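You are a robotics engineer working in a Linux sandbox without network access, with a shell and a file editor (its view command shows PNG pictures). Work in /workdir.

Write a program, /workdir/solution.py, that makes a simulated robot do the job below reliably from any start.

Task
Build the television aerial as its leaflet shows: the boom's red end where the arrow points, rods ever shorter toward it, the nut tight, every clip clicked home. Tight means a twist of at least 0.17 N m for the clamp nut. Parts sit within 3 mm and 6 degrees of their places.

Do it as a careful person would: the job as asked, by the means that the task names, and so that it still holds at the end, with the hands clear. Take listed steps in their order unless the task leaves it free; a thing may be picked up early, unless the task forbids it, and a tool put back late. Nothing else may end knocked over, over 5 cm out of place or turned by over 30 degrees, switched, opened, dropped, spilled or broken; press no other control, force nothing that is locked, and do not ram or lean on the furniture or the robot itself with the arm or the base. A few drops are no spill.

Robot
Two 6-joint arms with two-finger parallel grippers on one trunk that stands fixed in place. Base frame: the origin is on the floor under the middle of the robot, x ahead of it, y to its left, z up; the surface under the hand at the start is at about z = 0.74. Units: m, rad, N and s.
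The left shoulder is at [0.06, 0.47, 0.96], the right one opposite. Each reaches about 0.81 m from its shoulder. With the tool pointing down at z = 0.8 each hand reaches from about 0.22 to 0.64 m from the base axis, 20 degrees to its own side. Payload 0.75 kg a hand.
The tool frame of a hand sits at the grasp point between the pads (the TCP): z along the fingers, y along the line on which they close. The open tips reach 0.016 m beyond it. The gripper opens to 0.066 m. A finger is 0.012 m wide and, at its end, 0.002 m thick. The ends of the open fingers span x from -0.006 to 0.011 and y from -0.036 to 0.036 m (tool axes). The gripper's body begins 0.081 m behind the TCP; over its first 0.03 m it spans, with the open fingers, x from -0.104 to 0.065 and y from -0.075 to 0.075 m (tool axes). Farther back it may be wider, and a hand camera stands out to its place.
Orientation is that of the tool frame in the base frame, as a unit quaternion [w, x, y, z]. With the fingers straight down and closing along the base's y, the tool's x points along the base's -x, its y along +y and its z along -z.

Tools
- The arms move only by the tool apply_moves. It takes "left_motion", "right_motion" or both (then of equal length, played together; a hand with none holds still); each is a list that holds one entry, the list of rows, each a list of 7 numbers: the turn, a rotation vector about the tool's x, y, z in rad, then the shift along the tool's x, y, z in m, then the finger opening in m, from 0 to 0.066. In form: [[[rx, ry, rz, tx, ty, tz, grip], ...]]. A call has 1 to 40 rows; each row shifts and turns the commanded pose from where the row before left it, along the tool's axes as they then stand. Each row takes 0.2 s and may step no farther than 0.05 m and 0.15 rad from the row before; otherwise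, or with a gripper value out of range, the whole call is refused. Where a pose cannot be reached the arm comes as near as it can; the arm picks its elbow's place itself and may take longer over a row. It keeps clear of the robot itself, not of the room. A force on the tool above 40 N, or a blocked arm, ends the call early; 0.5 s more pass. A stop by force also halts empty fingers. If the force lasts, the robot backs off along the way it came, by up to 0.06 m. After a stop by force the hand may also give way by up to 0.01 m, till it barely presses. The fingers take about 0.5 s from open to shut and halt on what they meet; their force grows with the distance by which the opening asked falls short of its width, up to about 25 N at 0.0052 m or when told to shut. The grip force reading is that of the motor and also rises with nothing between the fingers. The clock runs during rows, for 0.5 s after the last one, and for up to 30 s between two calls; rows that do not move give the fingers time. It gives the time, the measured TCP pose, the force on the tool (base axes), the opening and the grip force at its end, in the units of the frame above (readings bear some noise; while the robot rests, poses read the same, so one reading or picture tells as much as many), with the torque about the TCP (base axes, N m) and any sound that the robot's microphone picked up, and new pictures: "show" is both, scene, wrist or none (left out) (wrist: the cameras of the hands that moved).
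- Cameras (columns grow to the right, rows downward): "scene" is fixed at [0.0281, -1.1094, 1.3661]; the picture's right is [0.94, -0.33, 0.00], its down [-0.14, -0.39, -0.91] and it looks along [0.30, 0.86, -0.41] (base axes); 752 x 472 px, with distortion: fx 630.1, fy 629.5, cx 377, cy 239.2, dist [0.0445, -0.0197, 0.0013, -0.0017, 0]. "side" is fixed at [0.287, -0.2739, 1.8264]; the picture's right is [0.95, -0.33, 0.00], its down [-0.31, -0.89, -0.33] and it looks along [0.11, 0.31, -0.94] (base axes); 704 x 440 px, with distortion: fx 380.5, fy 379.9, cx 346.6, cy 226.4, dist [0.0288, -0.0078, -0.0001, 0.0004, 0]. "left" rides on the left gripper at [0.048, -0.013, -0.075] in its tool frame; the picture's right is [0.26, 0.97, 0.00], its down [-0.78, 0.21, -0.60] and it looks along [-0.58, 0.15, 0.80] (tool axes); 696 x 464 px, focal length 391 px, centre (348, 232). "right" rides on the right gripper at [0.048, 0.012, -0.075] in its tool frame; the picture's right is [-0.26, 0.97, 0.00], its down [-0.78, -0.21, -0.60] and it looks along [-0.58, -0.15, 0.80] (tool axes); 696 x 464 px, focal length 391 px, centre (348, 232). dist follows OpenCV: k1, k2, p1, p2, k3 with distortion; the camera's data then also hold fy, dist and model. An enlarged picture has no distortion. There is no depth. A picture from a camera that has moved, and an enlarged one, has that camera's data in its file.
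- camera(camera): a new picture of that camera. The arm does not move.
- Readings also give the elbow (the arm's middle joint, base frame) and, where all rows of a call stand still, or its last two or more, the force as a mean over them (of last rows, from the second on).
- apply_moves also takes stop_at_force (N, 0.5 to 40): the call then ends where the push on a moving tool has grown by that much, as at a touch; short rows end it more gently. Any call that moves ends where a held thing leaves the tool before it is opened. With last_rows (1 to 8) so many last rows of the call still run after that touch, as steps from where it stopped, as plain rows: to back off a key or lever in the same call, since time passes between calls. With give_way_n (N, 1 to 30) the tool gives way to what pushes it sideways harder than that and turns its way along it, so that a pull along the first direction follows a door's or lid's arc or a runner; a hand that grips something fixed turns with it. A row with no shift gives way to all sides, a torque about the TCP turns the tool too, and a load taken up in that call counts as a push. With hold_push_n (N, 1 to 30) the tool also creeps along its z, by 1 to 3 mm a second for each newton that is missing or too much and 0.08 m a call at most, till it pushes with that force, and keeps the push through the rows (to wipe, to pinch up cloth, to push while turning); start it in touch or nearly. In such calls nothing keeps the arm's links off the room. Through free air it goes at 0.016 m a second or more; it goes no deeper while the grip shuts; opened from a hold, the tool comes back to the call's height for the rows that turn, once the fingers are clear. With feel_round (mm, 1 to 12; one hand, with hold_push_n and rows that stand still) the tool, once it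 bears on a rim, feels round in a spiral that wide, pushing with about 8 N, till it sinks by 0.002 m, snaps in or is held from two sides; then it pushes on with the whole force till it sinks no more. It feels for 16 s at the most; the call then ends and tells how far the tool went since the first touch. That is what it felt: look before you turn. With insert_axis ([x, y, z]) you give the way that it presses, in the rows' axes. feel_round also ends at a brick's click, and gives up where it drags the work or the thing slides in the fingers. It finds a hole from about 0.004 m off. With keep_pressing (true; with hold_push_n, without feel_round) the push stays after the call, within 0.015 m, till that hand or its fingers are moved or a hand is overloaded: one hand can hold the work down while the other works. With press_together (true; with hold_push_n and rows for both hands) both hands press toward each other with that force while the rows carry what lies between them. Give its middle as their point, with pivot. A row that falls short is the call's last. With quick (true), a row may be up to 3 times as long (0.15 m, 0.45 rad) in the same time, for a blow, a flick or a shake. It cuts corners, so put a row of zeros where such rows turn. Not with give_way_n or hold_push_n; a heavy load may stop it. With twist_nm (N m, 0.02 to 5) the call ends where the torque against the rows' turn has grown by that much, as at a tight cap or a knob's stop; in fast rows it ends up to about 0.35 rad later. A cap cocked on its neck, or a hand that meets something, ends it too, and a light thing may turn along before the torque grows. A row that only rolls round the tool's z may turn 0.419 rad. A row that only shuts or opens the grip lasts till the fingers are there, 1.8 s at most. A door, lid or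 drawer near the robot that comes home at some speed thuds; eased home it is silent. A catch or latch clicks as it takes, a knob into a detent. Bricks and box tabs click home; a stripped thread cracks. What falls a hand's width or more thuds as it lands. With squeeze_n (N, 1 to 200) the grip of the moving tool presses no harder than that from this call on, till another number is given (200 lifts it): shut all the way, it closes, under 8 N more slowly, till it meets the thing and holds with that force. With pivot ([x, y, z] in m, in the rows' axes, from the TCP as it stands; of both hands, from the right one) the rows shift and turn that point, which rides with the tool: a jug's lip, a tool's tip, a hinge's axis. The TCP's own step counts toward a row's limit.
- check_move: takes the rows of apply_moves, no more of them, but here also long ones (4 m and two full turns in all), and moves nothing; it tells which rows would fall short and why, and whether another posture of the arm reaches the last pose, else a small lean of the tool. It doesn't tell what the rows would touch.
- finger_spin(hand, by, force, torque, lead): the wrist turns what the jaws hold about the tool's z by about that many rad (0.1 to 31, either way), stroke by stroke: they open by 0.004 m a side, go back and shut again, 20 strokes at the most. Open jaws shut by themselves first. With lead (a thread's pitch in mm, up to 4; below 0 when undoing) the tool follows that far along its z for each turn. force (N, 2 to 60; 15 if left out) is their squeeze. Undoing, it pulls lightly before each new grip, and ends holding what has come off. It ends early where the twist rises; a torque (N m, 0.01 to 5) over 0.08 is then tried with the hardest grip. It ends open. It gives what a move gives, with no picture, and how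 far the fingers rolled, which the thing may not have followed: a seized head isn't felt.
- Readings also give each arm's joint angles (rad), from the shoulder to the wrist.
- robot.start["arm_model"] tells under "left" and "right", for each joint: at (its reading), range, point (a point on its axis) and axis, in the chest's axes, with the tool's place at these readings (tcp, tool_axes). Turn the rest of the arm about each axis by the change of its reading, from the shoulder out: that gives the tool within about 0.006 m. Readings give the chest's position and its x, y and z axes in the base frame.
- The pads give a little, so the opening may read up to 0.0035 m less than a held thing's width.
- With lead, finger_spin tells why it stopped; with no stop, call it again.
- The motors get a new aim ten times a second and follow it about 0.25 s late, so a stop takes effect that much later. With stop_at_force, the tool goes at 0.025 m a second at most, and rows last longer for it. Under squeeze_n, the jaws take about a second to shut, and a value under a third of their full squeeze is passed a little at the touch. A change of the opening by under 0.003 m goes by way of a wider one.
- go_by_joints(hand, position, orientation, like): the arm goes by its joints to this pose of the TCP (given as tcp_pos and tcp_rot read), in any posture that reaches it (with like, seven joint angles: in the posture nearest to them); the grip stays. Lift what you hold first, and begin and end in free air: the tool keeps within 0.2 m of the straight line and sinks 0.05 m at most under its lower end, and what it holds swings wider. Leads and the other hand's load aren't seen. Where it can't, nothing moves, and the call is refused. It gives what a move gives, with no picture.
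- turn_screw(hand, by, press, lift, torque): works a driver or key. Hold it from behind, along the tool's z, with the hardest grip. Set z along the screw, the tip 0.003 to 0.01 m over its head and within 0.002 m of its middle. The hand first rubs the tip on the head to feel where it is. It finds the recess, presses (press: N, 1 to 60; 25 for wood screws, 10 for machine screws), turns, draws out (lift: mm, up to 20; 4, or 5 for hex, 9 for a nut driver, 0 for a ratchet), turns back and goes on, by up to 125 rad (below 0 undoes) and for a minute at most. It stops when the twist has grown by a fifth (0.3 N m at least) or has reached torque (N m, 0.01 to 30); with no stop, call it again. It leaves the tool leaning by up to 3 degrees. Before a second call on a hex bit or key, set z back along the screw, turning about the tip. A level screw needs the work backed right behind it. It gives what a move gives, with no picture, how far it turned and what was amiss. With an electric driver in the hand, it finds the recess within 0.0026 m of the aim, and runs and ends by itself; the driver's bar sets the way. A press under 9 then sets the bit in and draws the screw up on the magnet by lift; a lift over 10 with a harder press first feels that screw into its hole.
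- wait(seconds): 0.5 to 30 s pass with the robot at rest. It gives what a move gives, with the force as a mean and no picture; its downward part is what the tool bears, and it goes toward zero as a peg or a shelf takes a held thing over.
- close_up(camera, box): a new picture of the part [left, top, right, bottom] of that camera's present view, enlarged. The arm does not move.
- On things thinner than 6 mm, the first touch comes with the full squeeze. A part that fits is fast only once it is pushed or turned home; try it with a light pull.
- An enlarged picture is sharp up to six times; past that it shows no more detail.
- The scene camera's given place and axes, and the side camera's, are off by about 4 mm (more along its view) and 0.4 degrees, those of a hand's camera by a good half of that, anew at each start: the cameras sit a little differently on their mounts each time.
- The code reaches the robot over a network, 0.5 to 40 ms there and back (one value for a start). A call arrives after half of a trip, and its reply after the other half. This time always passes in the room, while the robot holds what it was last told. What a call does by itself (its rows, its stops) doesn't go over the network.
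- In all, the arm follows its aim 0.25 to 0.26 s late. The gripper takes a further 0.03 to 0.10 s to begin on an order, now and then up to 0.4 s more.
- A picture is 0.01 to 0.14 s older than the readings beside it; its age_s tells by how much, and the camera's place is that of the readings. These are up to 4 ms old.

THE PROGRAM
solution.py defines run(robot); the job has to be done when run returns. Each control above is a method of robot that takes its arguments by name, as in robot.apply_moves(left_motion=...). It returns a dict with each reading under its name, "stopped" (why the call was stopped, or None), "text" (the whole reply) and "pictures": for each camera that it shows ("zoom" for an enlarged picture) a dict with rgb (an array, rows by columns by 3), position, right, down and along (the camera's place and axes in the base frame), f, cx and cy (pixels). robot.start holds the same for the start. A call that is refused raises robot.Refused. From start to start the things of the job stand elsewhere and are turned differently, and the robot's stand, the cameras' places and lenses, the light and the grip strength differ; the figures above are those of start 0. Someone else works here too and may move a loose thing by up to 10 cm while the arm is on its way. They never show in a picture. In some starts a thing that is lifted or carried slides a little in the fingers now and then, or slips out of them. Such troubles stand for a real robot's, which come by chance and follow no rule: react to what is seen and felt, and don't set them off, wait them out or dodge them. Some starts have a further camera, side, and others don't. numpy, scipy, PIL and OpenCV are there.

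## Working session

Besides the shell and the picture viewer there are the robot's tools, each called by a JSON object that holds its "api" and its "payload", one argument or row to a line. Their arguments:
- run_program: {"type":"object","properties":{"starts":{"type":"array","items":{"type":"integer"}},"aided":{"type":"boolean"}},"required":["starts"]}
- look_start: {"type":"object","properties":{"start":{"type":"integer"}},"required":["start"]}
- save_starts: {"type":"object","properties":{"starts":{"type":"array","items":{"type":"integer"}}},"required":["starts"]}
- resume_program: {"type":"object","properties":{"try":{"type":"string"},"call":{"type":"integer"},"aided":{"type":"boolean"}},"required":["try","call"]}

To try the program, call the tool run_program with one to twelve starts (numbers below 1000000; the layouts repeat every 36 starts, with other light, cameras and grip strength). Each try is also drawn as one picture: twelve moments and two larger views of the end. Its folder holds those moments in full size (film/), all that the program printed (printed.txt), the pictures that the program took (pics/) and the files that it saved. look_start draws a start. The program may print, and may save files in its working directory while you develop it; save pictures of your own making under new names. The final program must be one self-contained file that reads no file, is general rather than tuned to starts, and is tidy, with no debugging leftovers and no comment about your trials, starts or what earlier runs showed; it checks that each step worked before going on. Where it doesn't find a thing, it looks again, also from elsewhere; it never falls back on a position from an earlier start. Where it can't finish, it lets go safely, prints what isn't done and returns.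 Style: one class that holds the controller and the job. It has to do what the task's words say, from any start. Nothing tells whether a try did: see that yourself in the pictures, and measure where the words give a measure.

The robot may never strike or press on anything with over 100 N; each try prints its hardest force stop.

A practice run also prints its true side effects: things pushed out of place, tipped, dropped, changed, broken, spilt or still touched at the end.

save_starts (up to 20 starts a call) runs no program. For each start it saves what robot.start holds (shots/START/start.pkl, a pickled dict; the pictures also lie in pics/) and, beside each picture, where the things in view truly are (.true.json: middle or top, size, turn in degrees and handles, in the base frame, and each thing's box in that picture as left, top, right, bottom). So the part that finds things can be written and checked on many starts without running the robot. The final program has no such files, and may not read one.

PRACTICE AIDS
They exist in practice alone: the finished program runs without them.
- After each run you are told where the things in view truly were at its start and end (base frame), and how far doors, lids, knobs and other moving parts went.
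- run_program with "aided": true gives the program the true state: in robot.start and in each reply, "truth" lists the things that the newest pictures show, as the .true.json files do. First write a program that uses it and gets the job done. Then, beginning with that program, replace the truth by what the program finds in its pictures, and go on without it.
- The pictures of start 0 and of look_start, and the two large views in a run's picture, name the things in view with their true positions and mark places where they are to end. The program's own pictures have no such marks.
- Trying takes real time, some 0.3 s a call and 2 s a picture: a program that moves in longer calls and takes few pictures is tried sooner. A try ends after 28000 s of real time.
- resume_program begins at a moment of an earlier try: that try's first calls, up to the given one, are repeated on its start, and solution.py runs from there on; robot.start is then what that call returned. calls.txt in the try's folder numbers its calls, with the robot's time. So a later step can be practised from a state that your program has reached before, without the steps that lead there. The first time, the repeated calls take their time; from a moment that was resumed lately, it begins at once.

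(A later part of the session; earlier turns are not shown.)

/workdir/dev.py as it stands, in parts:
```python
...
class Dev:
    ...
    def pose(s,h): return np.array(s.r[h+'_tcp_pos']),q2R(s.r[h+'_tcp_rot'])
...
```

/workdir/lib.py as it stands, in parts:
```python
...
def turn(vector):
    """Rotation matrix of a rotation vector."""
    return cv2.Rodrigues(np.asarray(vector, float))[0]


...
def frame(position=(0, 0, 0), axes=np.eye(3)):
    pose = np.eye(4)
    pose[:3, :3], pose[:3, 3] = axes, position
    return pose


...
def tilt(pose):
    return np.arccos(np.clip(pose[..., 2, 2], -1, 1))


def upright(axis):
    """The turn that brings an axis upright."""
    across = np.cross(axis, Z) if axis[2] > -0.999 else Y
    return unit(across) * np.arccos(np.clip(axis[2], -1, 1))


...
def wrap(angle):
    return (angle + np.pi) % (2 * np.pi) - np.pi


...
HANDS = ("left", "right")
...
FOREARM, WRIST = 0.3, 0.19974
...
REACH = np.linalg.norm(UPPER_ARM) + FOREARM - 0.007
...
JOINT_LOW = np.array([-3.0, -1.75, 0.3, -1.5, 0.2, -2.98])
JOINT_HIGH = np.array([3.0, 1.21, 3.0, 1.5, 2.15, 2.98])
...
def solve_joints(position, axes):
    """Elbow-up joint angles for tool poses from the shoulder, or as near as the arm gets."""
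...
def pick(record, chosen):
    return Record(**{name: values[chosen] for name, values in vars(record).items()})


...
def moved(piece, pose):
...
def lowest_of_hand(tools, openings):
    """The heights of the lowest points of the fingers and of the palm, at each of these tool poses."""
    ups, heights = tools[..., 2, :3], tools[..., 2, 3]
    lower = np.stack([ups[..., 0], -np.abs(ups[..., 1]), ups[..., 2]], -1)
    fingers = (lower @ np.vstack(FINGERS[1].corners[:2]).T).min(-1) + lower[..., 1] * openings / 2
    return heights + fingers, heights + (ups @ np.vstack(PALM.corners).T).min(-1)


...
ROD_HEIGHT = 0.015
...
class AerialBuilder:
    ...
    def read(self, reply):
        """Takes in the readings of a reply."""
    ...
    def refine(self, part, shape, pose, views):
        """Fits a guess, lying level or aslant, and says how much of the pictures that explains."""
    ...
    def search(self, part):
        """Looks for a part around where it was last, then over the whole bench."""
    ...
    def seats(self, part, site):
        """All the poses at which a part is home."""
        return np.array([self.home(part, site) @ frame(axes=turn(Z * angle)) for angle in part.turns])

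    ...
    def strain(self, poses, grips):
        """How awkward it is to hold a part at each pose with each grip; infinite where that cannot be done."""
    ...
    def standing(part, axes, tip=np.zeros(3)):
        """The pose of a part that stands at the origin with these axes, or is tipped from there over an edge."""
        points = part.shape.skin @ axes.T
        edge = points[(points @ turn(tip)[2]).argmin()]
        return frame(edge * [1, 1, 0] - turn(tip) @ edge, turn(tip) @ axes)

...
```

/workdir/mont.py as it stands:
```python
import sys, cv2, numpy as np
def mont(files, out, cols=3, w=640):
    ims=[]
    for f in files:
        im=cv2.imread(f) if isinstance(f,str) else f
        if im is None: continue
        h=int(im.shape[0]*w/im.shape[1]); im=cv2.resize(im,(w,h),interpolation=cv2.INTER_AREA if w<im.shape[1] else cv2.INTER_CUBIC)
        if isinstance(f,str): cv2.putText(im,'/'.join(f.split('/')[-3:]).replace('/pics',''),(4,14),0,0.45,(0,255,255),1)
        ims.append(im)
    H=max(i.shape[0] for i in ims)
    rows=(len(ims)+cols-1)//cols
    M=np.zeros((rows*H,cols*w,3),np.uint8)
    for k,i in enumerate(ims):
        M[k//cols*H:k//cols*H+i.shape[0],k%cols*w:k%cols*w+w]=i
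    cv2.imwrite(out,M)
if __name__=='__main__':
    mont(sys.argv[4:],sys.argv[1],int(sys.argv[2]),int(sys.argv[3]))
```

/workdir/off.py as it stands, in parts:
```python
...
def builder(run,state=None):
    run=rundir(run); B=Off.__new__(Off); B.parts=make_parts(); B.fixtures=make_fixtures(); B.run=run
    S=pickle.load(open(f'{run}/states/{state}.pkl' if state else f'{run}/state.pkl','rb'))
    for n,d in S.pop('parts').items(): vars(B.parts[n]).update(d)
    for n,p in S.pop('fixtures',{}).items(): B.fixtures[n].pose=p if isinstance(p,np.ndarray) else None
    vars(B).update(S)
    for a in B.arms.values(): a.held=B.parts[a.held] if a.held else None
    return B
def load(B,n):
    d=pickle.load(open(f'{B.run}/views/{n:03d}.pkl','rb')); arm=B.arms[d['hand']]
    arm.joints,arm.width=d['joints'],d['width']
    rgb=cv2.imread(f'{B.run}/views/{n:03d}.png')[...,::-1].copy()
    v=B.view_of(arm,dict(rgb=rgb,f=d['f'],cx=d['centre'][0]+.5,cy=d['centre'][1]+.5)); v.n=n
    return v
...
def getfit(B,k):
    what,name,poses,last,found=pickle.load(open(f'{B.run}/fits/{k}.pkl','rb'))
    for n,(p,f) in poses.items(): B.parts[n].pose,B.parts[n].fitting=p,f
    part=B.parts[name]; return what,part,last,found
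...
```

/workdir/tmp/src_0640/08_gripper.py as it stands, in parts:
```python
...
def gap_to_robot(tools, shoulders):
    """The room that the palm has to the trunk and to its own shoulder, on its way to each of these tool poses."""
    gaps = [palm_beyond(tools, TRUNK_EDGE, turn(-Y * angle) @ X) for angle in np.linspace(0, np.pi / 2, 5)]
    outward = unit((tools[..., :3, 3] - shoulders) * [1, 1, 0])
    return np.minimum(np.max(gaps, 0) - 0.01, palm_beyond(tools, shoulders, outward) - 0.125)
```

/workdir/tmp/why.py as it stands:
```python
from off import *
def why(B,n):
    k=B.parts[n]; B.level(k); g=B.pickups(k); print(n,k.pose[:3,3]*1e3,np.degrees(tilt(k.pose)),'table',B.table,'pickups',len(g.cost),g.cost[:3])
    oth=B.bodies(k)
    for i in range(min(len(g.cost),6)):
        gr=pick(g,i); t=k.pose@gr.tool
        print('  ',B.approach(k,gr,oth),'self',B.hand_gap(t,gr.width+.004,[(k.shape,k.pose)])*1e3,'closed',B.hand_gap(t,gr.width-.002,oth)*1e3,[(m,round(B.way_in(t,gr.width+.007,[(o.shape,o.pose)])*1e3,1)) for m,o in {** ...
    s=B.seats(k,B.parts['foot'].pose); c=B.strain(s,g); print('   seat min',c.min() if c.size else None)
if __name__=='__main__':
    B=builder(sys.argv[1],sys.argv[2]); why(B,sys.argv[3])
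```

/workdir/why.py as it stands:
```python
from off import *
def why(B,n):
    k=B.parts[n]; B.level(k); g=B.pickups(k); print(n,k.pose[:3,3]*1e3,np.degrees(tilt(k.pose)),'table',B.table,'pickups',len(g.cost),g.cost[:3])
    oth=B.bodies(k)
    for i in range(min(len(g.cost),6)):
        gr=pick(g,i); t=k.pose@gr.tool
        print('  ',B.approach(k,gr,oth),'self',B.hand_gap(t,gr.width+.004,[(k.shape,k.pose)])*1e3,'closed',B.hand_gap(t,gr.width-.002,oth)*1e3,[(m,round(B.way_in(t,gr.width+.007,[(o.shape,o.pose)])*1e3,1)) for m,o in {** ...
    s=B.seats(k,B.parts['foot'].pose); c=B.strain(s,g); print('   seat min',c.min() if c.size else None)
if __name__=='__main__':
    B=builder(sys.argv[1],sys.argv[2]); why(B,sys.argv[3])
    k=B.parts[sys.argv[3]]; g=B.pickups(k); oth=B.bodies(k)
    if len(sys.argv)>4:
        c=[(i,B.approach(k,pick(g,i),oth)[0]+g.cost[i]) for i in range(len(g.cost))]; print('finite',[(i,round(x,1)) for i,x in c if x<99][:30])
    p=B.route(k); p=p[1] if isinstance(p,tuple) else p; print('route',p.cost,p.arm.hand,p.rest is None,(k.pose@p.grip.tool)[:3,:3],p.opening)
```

View /workdir/runs/052_start33/film.png

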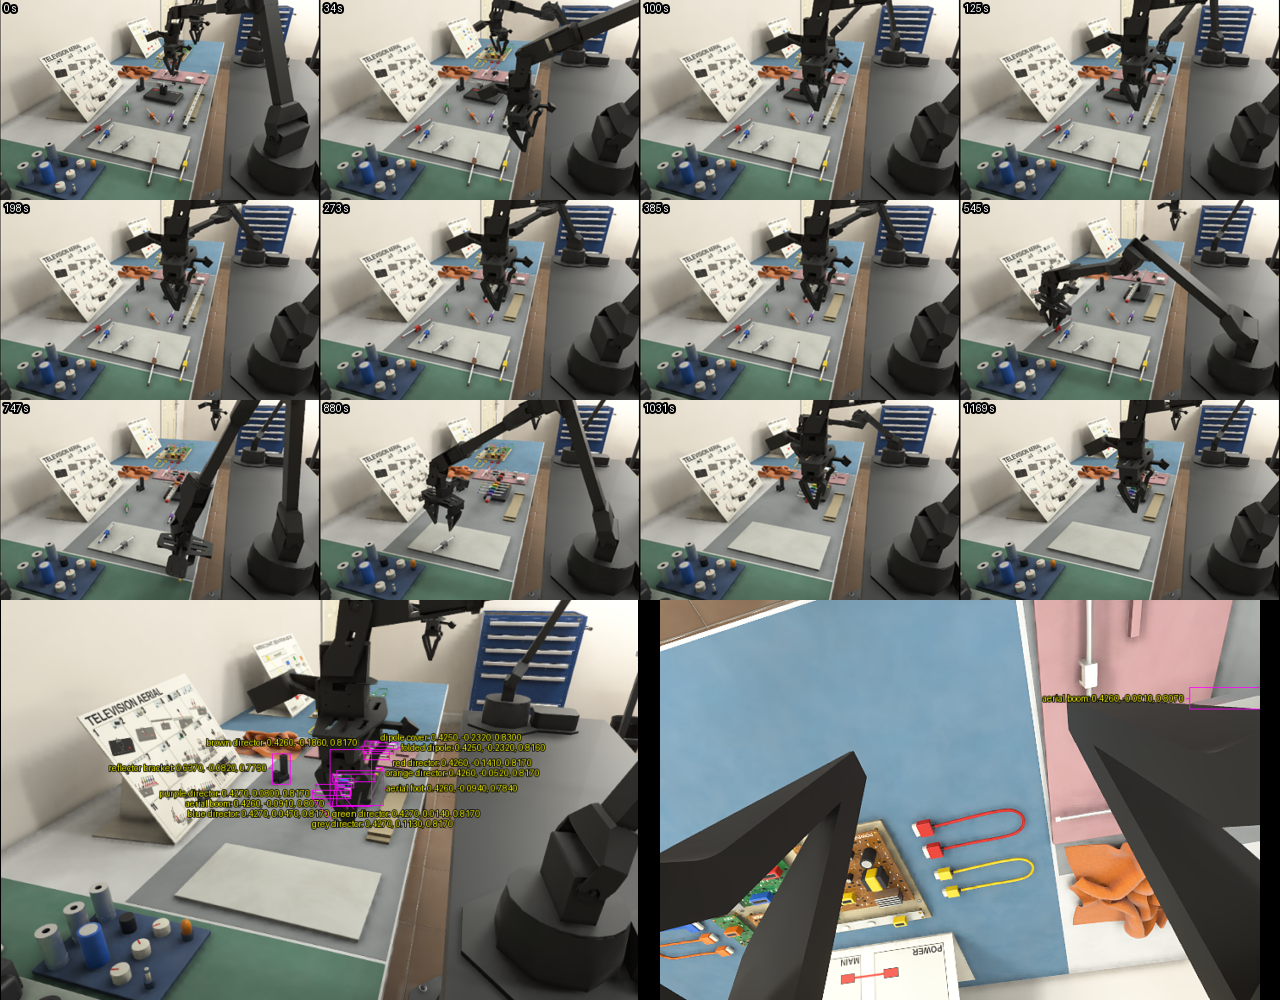

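```bash
cd /workdir && export OMP_NUM_THREADS=1 && ls runs/052_start33/states | sort -n | tail -14 | tr '\n' ' '; python3 why.py 052_start33 519 bracket all 2>&1 | tail -14 | cut -c1-260; python3 - <<'EOF'
from off import *
B=builder('052_start33',519)
print(B.station, [a.shoulder for a in B.arms.values()], REACH)
k=B.parts['bracket']; g=k.grips
tools=k.pose@g.tool
sh=np.array([a.shoulder for a in B.arms.values()])[g.hand]
spare=REACH-np.linalg.norm(tools[:,:3,3]-sh-tools[:,:3,2]*WRIST+0.03*Z,axis=1)
lean=np.pi-tilt(tools); st=B.strain(k.pose,g)
for i in np.argsort(-spare*(lean<1.5))[:40]:
    print(i,g.hand[i],g.seats[i],g.width[i],'spare %.3f lean %.2f'%(spare[i],lean[i]),st[i],tools[i,:3,2],tools[i,:3,0], [round(float(x-B.table),3) for x in lowest_of_hand(tools[i],g.width[i]+.006)])
EOF
```

```text
463.pkl 482.pkl 500.pkl 519.pkl 524.pkl 529.pkl 534.pkl 539.pkl 544.pkl 549.pkl 554.pkl 559.pkl 564.pkl 566.pkl bracket [632.55 -82.53 735.82] 0.16211905390090497 table 0.735752635012216 pickups 0 []
   seat min None
finite []
Traceback (most recent call last):
  File "/workdir/why.py", line 14, in <module>
    p=B.route(k); p=p[1] if isinstance(p,tuple) else p; print('route',p.cost,p.arm.hand,p.rest is None,(k.pose@p.grip.tool)[:3,:3],p.opening)
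  File "/workdir/lib.py", line 1764, in route
    return (part, staged) if staged else self.make_room(part)
                                         ~~~~~~~~~~~~~~^^^^^^
  File "/workdir/lib.py", line 1750, in make_room
    raise RuntimeError(f"no arm can get at the {part.name}")
RuntimeError: no arm can get at the bracket
0.001128605684011852 [array([0.06, 0.47, 0.96]), array([ 0.06, -0.47,  0.96])] 0.5988532368636957
101 1 True 0.023 spare 0.039 lean 1.31 inf [ 0.29  0.92 -0.26] [-0.08 -0.24 -0.97] [0.006, -0.029]
43 1 True 0.023 spare 0.039 lean 1.18 inf [ 0.28  0.88 -0.38] [0.12 0.36 0.92] [0.006, -0.047]
45 1 True 0.023 spare 0.038 lean 1.31 inf [ 0.29  0.92 -0.26] [0.08 0.24 0.97] [0.001, -0.065]
103 1 True 0.023 spare 0.038 lean 1.18 inf [ 0.28  0.88 -0.38] [-0.12 -0.36 -0.92] [0.006, -0.016]
99 1 True 0.023 spare 0.035 lean 1.44 inf [ 0.3   0.94 -0.13] [-0.04 -0.12 -0.99] [-0.0, -0.04]
41 1 True 0.023 spare 0.035 lean 1.05 inf [ 0.26  0.83 -0.5 ] [0.15 0.47 0.87] [0.005, -0.027]
47 1 True 0.023 spare 0.034 lean 1.44 inf [ 0.3   0.94 -0.13] [0.04 0.12 0.99] [-0.006, -0.082]
105 1 True 0.023 spare 0.034 lean 1.05 inf [ 0.26  0.83 -0.5 ] [-0.15 -0.47 -0.87] [0.005, -0.004]
39 1 True 0.023 spare 0.028 lean 0.92 inf [ 0.24  0.76 -0.61] [0.19 0.58 0.8 ] [0.005, -0.007]
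107 1 True 0.023 spare 0.026 lean 0.92 inf [ 0.24  0.76 -0.61] [-0.19 -0.58 -0.8 ] [0.005, 0.009]
37 1 True 0.023 spare 0.018 lean 0.79 inf [ 0.22  0.68 -0.71] [0.22 0.67 0.71] [0.005, 0.013]
235 1 False 0.0157 spare 0.018 lean 1.18 inf [ 0.88 -0.28 -0.38] [ 0.36 -0.12  0.92] [0.039, -0.013]
293 1 False 0.0157 spare 0.018 lean 1.31 inf [ 0.92 -0.29 -0.26] [-0.25  0.08 -0.97] [0.039, 0.005]
295 1 False 0.0157 spare 0.017 lean 1.18 inf [ 0.88 -0.28 -0.38] [-0.36  0.12 -0.92] [0.039, 0.017]
237 1 False 0.0157 spare 0.017 lean 1.31 inf [ 0.92 -0.29 -0.26] [ 0.25 -0.08  0.97] [0.034, -0.031]
233 1 False 0.0157 spare 0.016 lean 1.05 inf [ 0.83 -0.26 -0.5 ] [ 0.48 -0.15  0.87] [0.039, 0.007]
109 1 True 0.023 spare 0.015 lean 0.79 inf [ 0.22  0.68 -0.71] [-0.22 -0.67 -0.71] [0.005, 0.022]
291 1 False 0.0157 spare 0.015 lean 1.44 inf [ 0.94 -0.3  -0.13] [-0.12  0.04 -0.99] [0.033, -0.007]
297 1 False 0.0157 spare 0.015 lean 1.05 inf [ 0.83 -0.26 -0.5 ] [-0.48  0.15 -0.87] [0.039, 0.03]
239 1 False 0.0157 spare 0.014 lean 1.44 inf [ 0.94 -0.3  -0.13] [ 0.12 -0.04  0.99] [0.027, -0.049]
231 1 False 0.0157 spare 0.010 lean 0.92 inf [ 0.76 -0.24 -0.61] [ 0.58 -0.19  0.79] [0.039, 0.027]
299 1 False 0.0157 spare 0.009 lean 0.92 inf [ 0.76 -0.24 -0.61] [-0.58  0.19 -0.79] [0.039, 0.043]
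35 1 True 0.023 spare 0.005 lean 0.66 inf [ 0.19  0.58 -0.79] [0.24 0.75 0.61] [0.005, 0.034]
229 1 False 0.0157 spare 0.003 lean 0.79 inf [ 0.67 -0.21 -0.71] [ 0.67 -0.22  0.71] [0.039, 0.048]
111 1 True 0.023 spare 0.002 lean 0.66 inf [ 0.19  0.58 -0.79] [-0.24 -0.75 -0.61] [0.005, 0.035]
301 1 False 0.0157 spare 0.001 lean 0.79 inf [ 0.67 -0.21 -0.71] [-0.67  0.22 -0.71] [0.039, 0.057]
352 0 False 0.0157 spare -0.357 lean 2.62 inf [-0.48  0.15  0.87] [ 0.82 -0.27  0.5 ] [-0.039, -0.159]
353 1 False 0.0157 spare -0.223 lean 2.62 inf [-0.48  0.15  0.87] [ 0.82 -0.27  0.5 ] [-0.039, -0.159]
354 0 False 0.0157 spare -0.340 lean 2.75 inf [-0.36  0.11  0.92] [ 0.88 -0.28  0.38] [-0.041, -0.167]
355 1 False 0.0157 spare -0.212 lean 2.75 inf [-0.36  0.11  0.92] [ 0.88 -0.28  0.38] [-0.041, -0.167]
356 0 False 0.0157 spare -0.321 lean 2.88 inf [-0.25  0.08  0.97] [ 0.92 -0.3   0.26] [-0.041, -0.171]
357 1 False 0.0157 spare -0.199 lean 2.88 inf [-0.25  0.08  0.97] [ 0.92 -0.3   0.26] [-0.041, -0.171]
65 1 True 0.023 spare -0.117 lean 2.62 inf [0.15 0.47 0.87] [-0.26 -0.83  0.5 ] [-0.071, -0.19]
64 0 True 0.023 spare -0.323 lean 2.62 inf [0.15 0.47 0.87] [-0.26 -0.83  0.5 ] [-0.071, -0.19]
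68 0 True 0.023 spare -0.308 lean 2.88 inf [0.08 0.24 0.97] [-0.29 -0.92  0.26] [-0.072, -0.202]
69 1 True 0.023 spare -0.159 lean 2.88 inf [0.08 0.24 0.97] [-0.29 -0.92  0.26] [-0.072, -0.202]
66 0 True 0.023 spare -0.316 lean 2.75 inf [0.12 0.36 0.92] [-0.28 -0.88  0.38] [-0.072, -0.198]
67 1 True 0.023 spare -0.138 lean 2.75 inf [0.12 0.36 0.92] [-0.28 -0.88  0.38] [-0.072, -0.198]
347 1 False 0.0157 spare -0.245 lean 2.23 inf [-0.76  0.24  0.61] [ 0.58 -0.19  0.79] [-0.027, -0.141]
348 0 False 0.0157 spare -0.385 lean 2.36 inf [-0.67  0.21  0.71] [ 0.67 -0.22  0.71] [-0.032, -0.148]
```

```bash
cd /workdir && export OMP_NUM_THREADS=1 && python3 off.py 052_start34 z200 z202 z204 z206 && grep -n "aerial\|yellow" runs/052_start34/log.txt | sed -n 1,3p | cut -c1-150
```

```text
21:[39.9 c15]  f17 find yellow director v [0, 26] 0.62 of 104 [0.]
375:[734.5 c377] shift yellow director left 61.8 [348.4  26.9 753.6] 82.7
376:[747.0 c379]  f196 track yellow director v [144] 0.64 of 148 [ 0.6  0.3 -0.5 -0.8  0.6  3.1]
```

View /workdir/tmp/m.png

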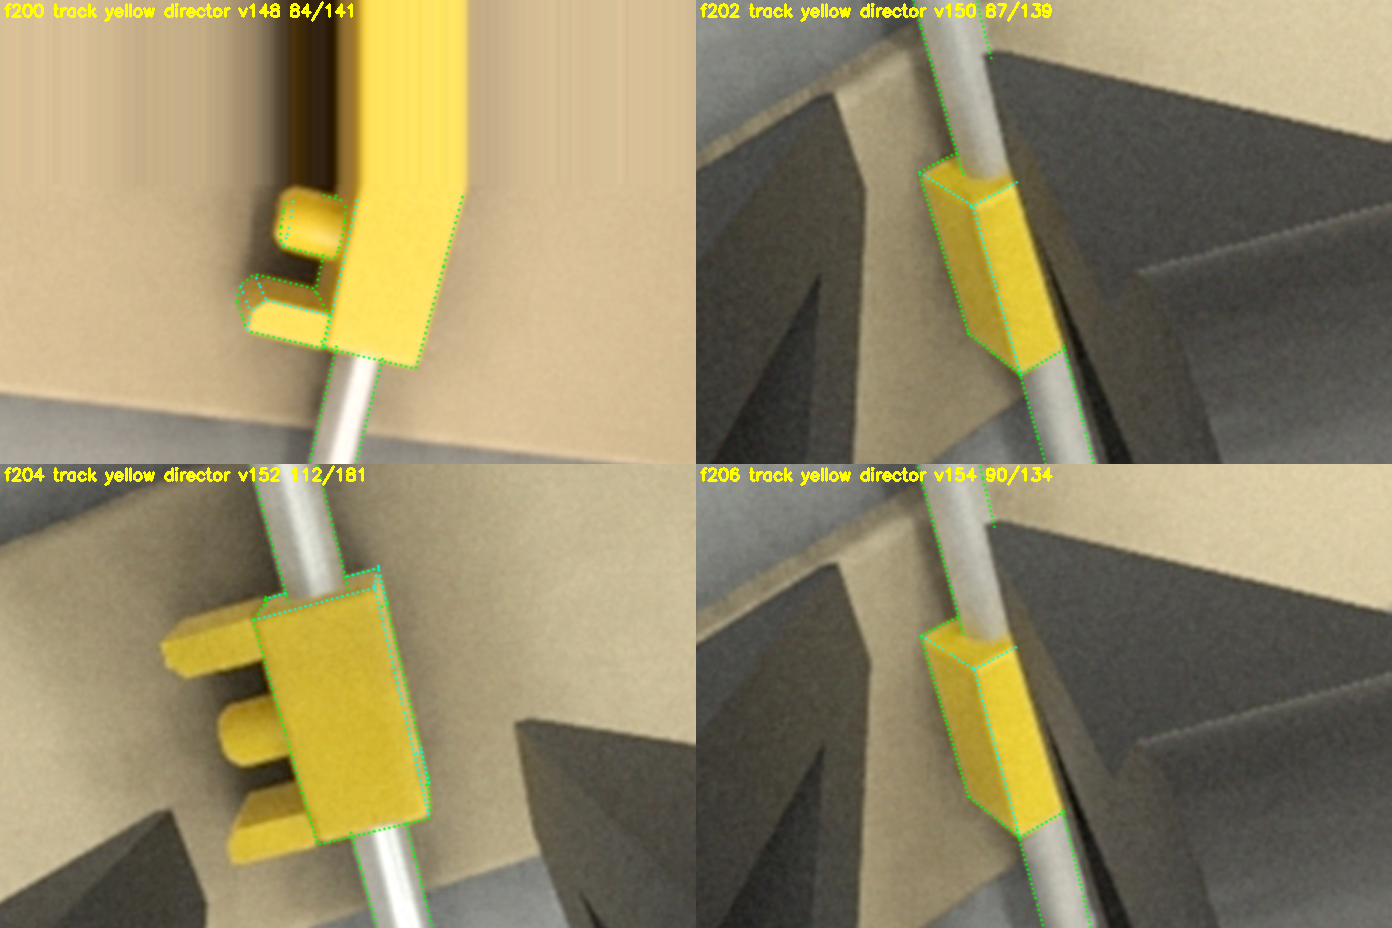

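```bash
cd /workdir && export OMP_NUM_THREADS=1 && python3 - <<'EOF'
from off import *
B=builder('052_start34')
for f,vs in ((202,(149,150)),(204,(151,152))):
    what,p,last,found=getfit(B,f); views=[load(B,v) for v in vs]; p.pose=found.seen[-1]
    for a in range(4):
        pose=p.pose@frame(Z*ROD_HEIGHT,turn(Y*a*np.pi/2))@frame(-Z*ROD_HEIGHT)
        r=B.refine(p,p.shape,pose,views); print(f,a,round(tilt(pose),1),r.met,r.shown,round(r.merit))
B=builder('052_start33',519)
k=B.parts['bracket']; g=k.grips
tools=k.pose@g.tool
for i in (107,37,109,295,297,233,231,299):
    arm=B.arms[HANDS[g.hand[i]]]
    print(i,wrap(solve_joints(tools[i,:3,3]-arm.shoulder,tools[i,:3,:3])-arm.calibration[:6]),gap_to_robot(tools[i:i+1],arm.shoulder[None]))
print(JOINT_LOW,JOINT_HIGH)
import pickle
S=pickle.load(open('shots/0/start.pkl','rb')); print(S['arm_model']['right']['range'])
EOF
cat src/08_gripper.py; cat kin.py | head -60
```

```text
202 0 1.6 [127.25] [191.64] 98
202 1 0.0 [92.31 92.09] [142.44 143.82] 140
202 2 1.6 [85.07 71.88] [209.   225.82] 77
202 3 3.1 [91.89 92.55] [216.16 185.12] 115
204 0 0.0 [111.81  80.71] [180.17 133.97] 143
204 1 1.6 [92.83 81.61] [255.07 196.71] 92
204 2 3.1 [99.21 82.14] [282.84 207.87] 92
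204 3 1.6 [165.09 117.49] [256.13 188.17] 213
107 [ 0.41  1.2   0.82  1.09  0.75 -1.59] [0.31]
37 [0.43 1.22 0.73 0.84 0.8  1.78] [0.31]
109 [ 0.44  1.22  0.7   0.82  0.81 -1.33] [0.32]
295 [ 0.85  1.28  0.71 -1.34  1.07  1.82] [0.16]
297 [ 0.83  1.25  0.68 -1.17  1.04  1.68] [0.18]
233 [ 0.83  1.25  0.69 -1.17  1.04 -1.45] [0.17]
231 [ 0.81  1.24  0.64 -0.99  1.04 -1.61] [0.18]
299 [ 0.8   1.24  0.62 -0.98  1.04  1.51] [0.21]
[-3.   -1.75  0.3  -1.5   0.2  -2.98] [3.   1.21 3.   1.5  2.15 2.98]
[[-3.05433, 3.05433], [-1.81514, 1.22173], [0.0, 0.0], [0.03491, 3.10669], [-3.05433, 3.05433], [-1.8326, 2.19911], [-3.05433, 3.05433]]


def finger_pieces(side, gap=0.0):
    """A finger's blade, base and knuckle, in the tool's axes."""
    def section(x0, x1, y0, y1, z):
        return [(x, side * (y + gap / 2), z) for x, y in ((x0, y0), (x1, y0), (x1, y1), (x0, y1))]

    waist = section(-21.3, 18.4, 5.45, 26.2, -36.6)
    return (solid(section(-1.75, 8.3, 0, 1.55, 16.05), waist, "black"),
            solid(waist, section(-25, 26, 6.5, 24, -68), "black"),
            prism(circle(19, (18.4, -50), 16), 1, (side * (5.3 + gap / 2), side * (24 + gap / 2)), "black"))


FINGERS = {side: shape_of(*finger_pieces(side)) for side in (-1, 1)}
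PAD_MIDDLE, FINGER_END = 0.0033, 0.016
# The rail, the motor, the camera and the housing opposite it.
PALM = shape_of(block(50, 150, (-105, -78), "black"), block(70, 70, (-200, -105), "black"),
                block((25, 66), 56, (-100, -66), "black"), block((-106, -25), 60, (-150, -100), "black"))


def lowest_of_hand(tools, openings):
    """The heights of the lowest points of the fingers and of the palm, at each of these tool poses."""
    ups, heights = tools[..., 2, :3], tools[..., 2, 3]
    lower = np.stack([ups[..., 0], -np.abs(ups[..., 1]), ups[..., 2]], -1)
    fingers = (lower @ np.vstack(FINGERS[1].corners[:2]).T).min(-1) + lower[..., 1] * openings / 2
    return heights + fingers, heights + (ups @ np.vstack(PALM.corners).T).min(-1)


def palm_beyond(tools, point, way):
    """How far the palm stays beyond a point in a direction, as the hand comes in to each of these tool poses."""
    local = (way[..., None, :] @ tools[..., :3, :3])[..., 0, :]
    nearest = (local @ np.vstack(PALM.corners).T).min(-1) - HOVER * np.maximum(local[..., 2], 0)
    return ((tools[..., :3, 3] - point) * way).sum(-1) + nearest


def gap_to_robot(tools, shoulders):
    """The room that the palm has to the trunk and to its own shoulder, on its way to each of these tool poses."""
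    gaps = [palm_beyond(tools, TRUNK_EDGE, turn(-Y * angle) @ X) for angle in np.linspace(0, np.pi / 2, 5)]
    outward = unit((tools[..., :3, 3] - shoulders) * [1, 1, 0])
    return np.minimum(np.max(gaps, 0) - 0.01, palm_beyond(tools, shoulders, outward) - 0.125)
import numpy as np
from scipy.spatial.transform import Rotation as Rot
def q2R(q): return Rot.from_quat([q[1],q[2],q[3],q[0]]).as_matrix()
DOWN=np.diag([-1.,1,-1])
def Rx(a): c,s=np.cos(a),np.sin(a); return np.array([[1,0,0],[0,c,-s],[0,s,c]])
def Ry(a): c,s=np.cos(a),np.sin(a); return np.array([[c,0,s],[0,1,0],[-s,0,c]])
def Rz(a): c,s=np.cos(a),np.sin(a); return np.array([[c,-s,0],[s,c,0],[0,0,1]])
def rv(R): return Rot.from_matrix(R).as_rotvec()
def Rv(v): return Rot.from_rotvec(v).as_matrix()
L1=np.hypot(.05955,.3); A1=np.arctan2(.05955,.3); L2=.3; L3=.19974
SH={'left':np.array([.06,.47,.96]),'right':np.array([.06,-.47,.96])}
SG={'left':np.array([-1,1,1,-1,1,-1.]),'right':np.ones(6)}
def fk(h,q):
    "q: 6 joints in right-arm sign convention"
    R=Rz(q[0])@Ry(q[1]); p=SH[h]+R@[.05955,0,.3]
    R=R@Ry(q[2]); p=p+R@[0,0,L2]
    R=R@Rz(q[3])@Ry(q[4])@Rz(q[5]); return p+R@[0,0,L3],R
def ik(h,p,R):
    w=p-R[:,2]*L3-SH[h]; az=np.arctan2(w[1],w[0]); r=np.hypot(w[0],w[1]); d=np.linalg.norm(w)
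    c=np.clip((d*d-L1*L1-L2*L2)/(2*L1*L2),-1,1); e=np.arccos(c)
    q1=np.arctan2(r,w[2])-np.arctan2(L2*np.sin(e),L1+L2*np.cos(e))-A1; q2=e+A1
    M=(Rz(az)@Ry(q1+q2)).T@R
    return np.array([az,q1,q2,np.arctan2(M[1,2],M[0,2]),np.arccos(np.clip(M[2,2],-1,1)),np.arctan2(M[2,1],-M[2,0])])
def joints(h,r): return np.delete(np.array(r[h+'_joint angles']),2)*SG[h]
def rows(p0,R0,p1,R1,g,step=0.03,rstep=0.12,n=1):
    v=rv(R0.T@R1)
    n=int(max(n,np.ceil(np.linalg.norm(p1-p0)/step),np.ceil(np.linalg.norm(v)/rstep)))
    out=[];R=R0
    for i in range(n):
        out.append([float(x) for x in list(v/n)+list(R.T@(p1-p0)/n)+[g]])
        R=R@Rv(v/n)
    return out
if __name__=='__main__':
    import pickle
    for s in range(4):
        st=pickle.load(open(f'shots/{s}/start.pkl','rb'))
        for h in SH:
            q=np.delete(st['arm_model'][h]['at'],2)*SG[h]; p,R=fk(h,q)
            print(np.round(p-st[h+'_tcp_pos'],4),np.round(rv(R@q2R(st[h+'_tcp_rot']).T),4),np.round(ik(h,np.array(st[h+'_tcp_pos']),q2R(st[h+'_tcp_rot']))-q,4))
```

```bash
cd /workdir && export OMP_NUM_THREADS=1 && cat > tenv.py <<'EOF'
"""how far from the shoulder each part can be picked up, worst/median/best over headings"""
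from off import *
B=builder('052_start33',519)
for a in B.arms.values(): a.calibration[:]=0
B.table=0.74
sh=B.arms['right'].shoulder
for n in ('knob','nut','washer','red director','dipole','balun','cover','bracket','foot'):
    k=B.parts[n]; g=k.grips; g=pick(g,g.hand==1)
    for up in (Z,*k.sides):
        rest=B.standing(k,turn(upright(up))); out=[]
        for yaw in np.radians(np.arange(0,360,15)):
            ds=np.arange(0.6,0.8,0.005)
            poses=np.array([frame([sh[0]+d*.8,sh[1]+d*.6,B.table],turn(Z*yaw))@rest for d in ds])
            ok=np.isfinite(B.strain(poses,g)).any(1); out.append(ds[ok].max() if ok.any() else 0)
        print('%-14s'%n,up,'%.3f %.3f %.3f'%(min(out),np.median(out),max(out)))
EOF
python3 tenv.py; python3 - <<'EOF'
import glob,json,numpy as np,re,collections
far=collections.defaultdict(list)
for d in glob.glob('/workdir/shots/*'):
    seen={}
    for f in glob.glob(d+'/pics/*.true.json'):
        j=json.load(open(f)); j=j if isinstance(j,list) else j.get('things',j)
        for t in j: seen[t['name']]=t
    for n,t in seen.items():
        m=t.get('middle')
        if m and re.search('director|knob|nut|bracket|reflector|dipole|balun|foot',n): far[re.sub(r'.* director','director',n)].append((round(min(np.hypot(m[0]-.06,m[1]-s*.47) for s in (-1,1)),3),d.split('/')[-1]))
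for n,v in far.items(): print(n,len(v),sorted(v)[::-1][:6])
EOF
ls runs/052_start33
```

```text
knob           [0. 0. 1.] 0.720 0.720 0.720
knob           [1. 0. 0.] 0.660 0.705 0.730
nut            [0. 0. 1.] 0.720 0.723 0.725
nut            [1. 0. 0.] 0.660 0.703 0.735
washer         [0. 0. 1.] 0.000 0.000 0.000
red director   [0. 0. 1.] 0.725 0.738 0.750
red director   [1. 0. 0.] 0.710 0.725 0.745
red director   [-0. -0. -1.] 0.715 0.730 0.735
dipole         [0. 0. 1.] 0.685 0.715 0.725
balun          [0. 0. 1.] 0.685 0.713 0.720
cover          [0. 0. 1.] 0.685 0.713 0.720
cover          [1. 0. 0.] 0.000 0.670 0.745
cover          [0. 1. 0.] 0.000 0.670 0.745
bracket        [0. 0. 1.] 0.685 0.718 0.745
bracket        [0. 1. 0.] 0.000 0.660 0.770
bracket        [-0. -1. -0.] 0.000 0.663 0.770
bracket        [1. 0. 0.] 0.000 0.675 0.750
foot           [0. 0. 1.] 0.700 0.730 0.740
calls.txt
film
film.png
fits
log.txt
pics
printed.txt
readings.txt
solution.py
state.pkl
states
views
```

```bash
cd /workdir && ls shots | tr '\n' ' '; ls shots/3 shots/3/pics; python3 -c "
import json,glob
f=glob.glob('shots/3/**/*.true.json',recursive=True)[0]; j=json.load(open(f)); print(f,str(j)[:900])"; cat truths.py | head -30; head -c 600 runs/052_start33/printed.txt
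```

```text
0 1 10 11 12 13 14 15 16 17 18 19 2 3 4 5 6 7 8 9 shots/3:
pics
start.pkl

shots/3/pics:
000_left.json
000_left.png
000_left.true.json
000_right.json
000_right.png
000_right.true.json
000_scene.json
000_scene.png
000_scene.true.json
000_side.json
000_side.png
000_side.true.json
shots/3/pics/000_side.true.json {'time_s': 0.0, 'things': [{'name': 'aerial foot', 'centre': [0.487, -0.081, 0.784], 'size': [0.18, 0.114, 0.088], 'yaw': -86.0, 'tilt': 0, 'foot_top_z': [0.74, 0.828], 'box': [350, 195, 393, 260]}, {'name': 'aerial boom', 'centre': [0.378, -0.038, 0.752], 'size': [0.442, 0.015, 0.015], 'yaw': 90.0, 'tilt': 1, 'foot_top_z': [0.74, 0.763], 'box': [330, 137, 338, 289]}, {'name': 'balun board', 'centre': [0.481, -0.265, 0.748], 'size': [0.024, 0.028, 0.016], 'yaw': 34.0, 'tilt': 0, 'foot_top_z': [0.74, 0.756], 'box': [364, 284, 375, 295]}, {'name': 'clamp nut', 'centre': [0.563, -0.297, 0.748], 'size': [0.022, 0.022, 0.016], 'yaw': -33.0, 'tilt': 0, 'foot_top_z': [0.74, 0.756], 'box': [397, 298, 402, 306]}, {'name': 'gain knob', 'centre': [0.401, -0.474, 0.756], 'size': [0.022, 0.022, 0.016], 'yaw': 10.0, 'tilt': 0, 'foot_top_z': [0.748, 0.764], 'box': [338, 360, 347, 369]}, {'name': 'brown
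import pickle, json, glob, numpy as np
def truth(s):
    T={}
    for f in glob.glob(f'shots/{s}/pics/*.true.json'):
        for t in json.load(open(f))['things']: T[t['name']]=t
    return T
if __name__=='__main__':
  for s in range(20):
    st=pickle.load(open(f'shots/{s}/start.pkl','rb'))
    T=truth(s)
    print(s, list(st['pictures']), st['chest position'], np.round(st['arm_model']['left']['point'][1],3),np.round(st['arm_model']['right']['point'][1],3), 'foot',T['aerial foot']['centre'],T['aerial foot']['yaw'],T['aerial foot']['foot_top_z'],'boom',T['aerial boom']['centre'],T['aerial boom']['yaw'],T['aerial boom']['tilt'], len(T))
  names=set()
  for s in range(20): names|=set(truth(s))
  for n in sorted(names):
    L=[truth(s).get(n) for s in range(20)]; L=[l for l in L if l]
    C=np.array([l['centre'] for l in L])
    d=np.minimum(np.hypot(C[:,0]-.06,C[:,1]-.47),np.hypot(C[:,0]-.06,C[:,1]+.47))
    print(n,len(L),C.min(0),C.max(0),'reach',d.min().round(2),d.max().round(2),set(tuple(l['size']) for l in L),set(l['tilt'] for l in L))
Trouble: no arm can get at the bracket
Trouble: no arm can get at the bracket
Trouble: no arm can get at the bracket
Trouble: no arm can get at the bracket
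Trouble: no arm can get at the bracket
Trouble: no arm can get at the bracket
Trouble: no arm can get at the bracket
Trouble: no arm can get at the bracket
Trouble: no arm can get at the bracket
Trouble: no arm can get at the bracket
Not done: fitting the bracket, fitting the low reflector, fitting the high reflector
troubles 10
```

```bash
cd /workdir && export OMP_NUM_THREADS=1 && python3 - <<'EOF'
import glob,pickle,re,collections,numpy as np,os,lib
from lib import *
far=collections.defaultdict(dict); moved=[]
def D(p): return round(min(np.hypot(p[0]-.06,p[1]-s*.47) for s in (-1,1)),3)
for d in sorted(glob.glob('runs/04[0-9]_*')+glob.glob('runs/05*')):
    if not os.path.exists(d+'/log.txt') or not os.path.isdir(d+'/fits'): continue
    L=open(d+'/log.txt').read()
    if 'MISSING' not in L: continue
    s=int(d.split('start')[1]); seen=set(); handled=set()
    for l in L.split('\n'):
        m=re.search(r'gripped (.*?) [\d.]+ ',l)
        if m: handled.add(m[1])
        m=re.search(r' f(\d+) find (.*?) v',l)
        if not m: continue
        try: what,name,poses,last,found=pickle.load(open(f'{d}/fits/{m[1]}.pkl','rb'))
        except Exception as e: continue
        key=re.sub(r'.* (director|reflector)',r'\1',name); p=found.pose[:3,3]
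        if name not in seen: seen.add(name); far[key][s%36]=max(far[key].get(s%36,0),D(p))
        elif poses[name][0] is not None and name not in handled and np.linalg.norm(poses[name][0][:3,3]-p)>0.015: moved.append((d[5:],name,np.round(poses[name][0][:3,3],3),np.round(p,3),D(poses[name][0][:3,3]),D(p)))
for k,v in far.items(): print(k,len(v),[(float(b),a) for a,b in sorted(v.items(),key=lambda t:-t[1])[:6]])
for m in moved: print(*m)
EOF
```

```text
foot 36 [(0.685, 24), (0.673, 15), (0.672, 13), (0.668, 27), (0.667, 0), (0.666, 26)]
boom 36 [(0.558, 12), (0.545, 17), (0.542, 15), (0.538, 3), (0.535, 35), (0.534, 19)]
dipole 36 [(0.632, 0), (0.624, 5), (0.577, 9), (0.516, 2), (0.508, 14), (0.503, 23)]
bracket 36 [(0.691, 33), (0.679, 1), (0.666, 4), (0.658, 9), (0.647, 13), (0.615, 29)]
cover 36 [(0.658, 14), (0.609, 17), (0.589, 34), (0.541, 1), (0.489, 35), (0.457, 5)]
balun 36 [(0.627, 23), (0.618, 8), (0.571, 20), (0.569, 35), (0.558, 12), (0.54, 27)]
knob 36 [(0.599, 19), (0.593, 4), (0.591, 15), (0.575, 14), (0.56, 30), (0.558, 13)]
nut 36 [(0.624, 25), (0.621, 7), (0.604, 4), (0.59, 15), (0.574, 1), (0.563, 20)]
washer 36 [(0.366, 14), (0.362, 7), (0.34, 0), (0.325, 12), (0.316, 2), (0.315, 15)]
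reflector 36 [(0.665, 16), (0.596, 14), (0.591, 7), (0.591, 34), (0.584, 0), (0.579, 19)]
director 36 [(0.734, 22), (0.733, 3), (0.729, 8), (0.708, 28), (0.7, 25), (0.699, 10)]
044_start11 balun [ 0.381 -0.321  0.747] [ 0.431 -0.269  0.749] 0.354 0.422
045_start16 cover [ 0.407 -0.206  0.738] [ 0.467 -0.246  0.74 ] 0.436 0.464
045_start19 foot [0.573 0.074 0.736] [0.579 0.148 0.735] 0.648 0.61
046_start50 nut [ 0.451 -0.106  0.738] [ 0.383 -0.09   0.743] 0.534 0.498
048_start41 purple director [0.455 0.21  0.738] [0.379 0.192 0.738] 0.473 0.423
048_start53 bracket [ 0.394 -0.298  0.748] [ 0.381 -0.278  0.761] 0.375 0.374
048_start53 bracket [ 0.381 -0.278  0.763] [ 0.377 -0.164  0.737] 0.374 0.441
048_start53 bracket [ 0.376 -0.163  0.741] [ 0.382 -0.277  0.758] 0.44 0.375
048_start53 bracket [ 0.381 -0.278  0.763] [ 0.377 -0.164  0.739] 0.374 0.441
050_start26 foot [ 0.533 -0.     0.74 ] [0.477 0.028 0.74 ] 0.666 0.608
051_start30 nut [ 0.424 -0.204  0.738] [ 0.431 -0.26   0.739] 0.451 0.426
051_start31 dipole [ 0.442 -0.331  0.747] [ 0.442 -0.361  0.748] 0.406 0.397
051_start32 foot [ 0.56  -0.139  0.737] [ 0.608 -0.067  0.738] 0.599 0.68
051_start56 blue director [0.559 0.253 0.744] [0.506 0.254 0.752] 0.544 0.495
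051_start63 red director [0.418 0.355 0.744] [0.392 0.362 0.746] 0.376 0.349
052_start35 foot [ 0.518 -0.009  0.741] [ 0.564 -0.017  0.739] 0.65 0.678
052_start46 balun [ 0.492 -0.194  0.744] [ 0.433 -0.209  0.744] 0.512 0.455
```

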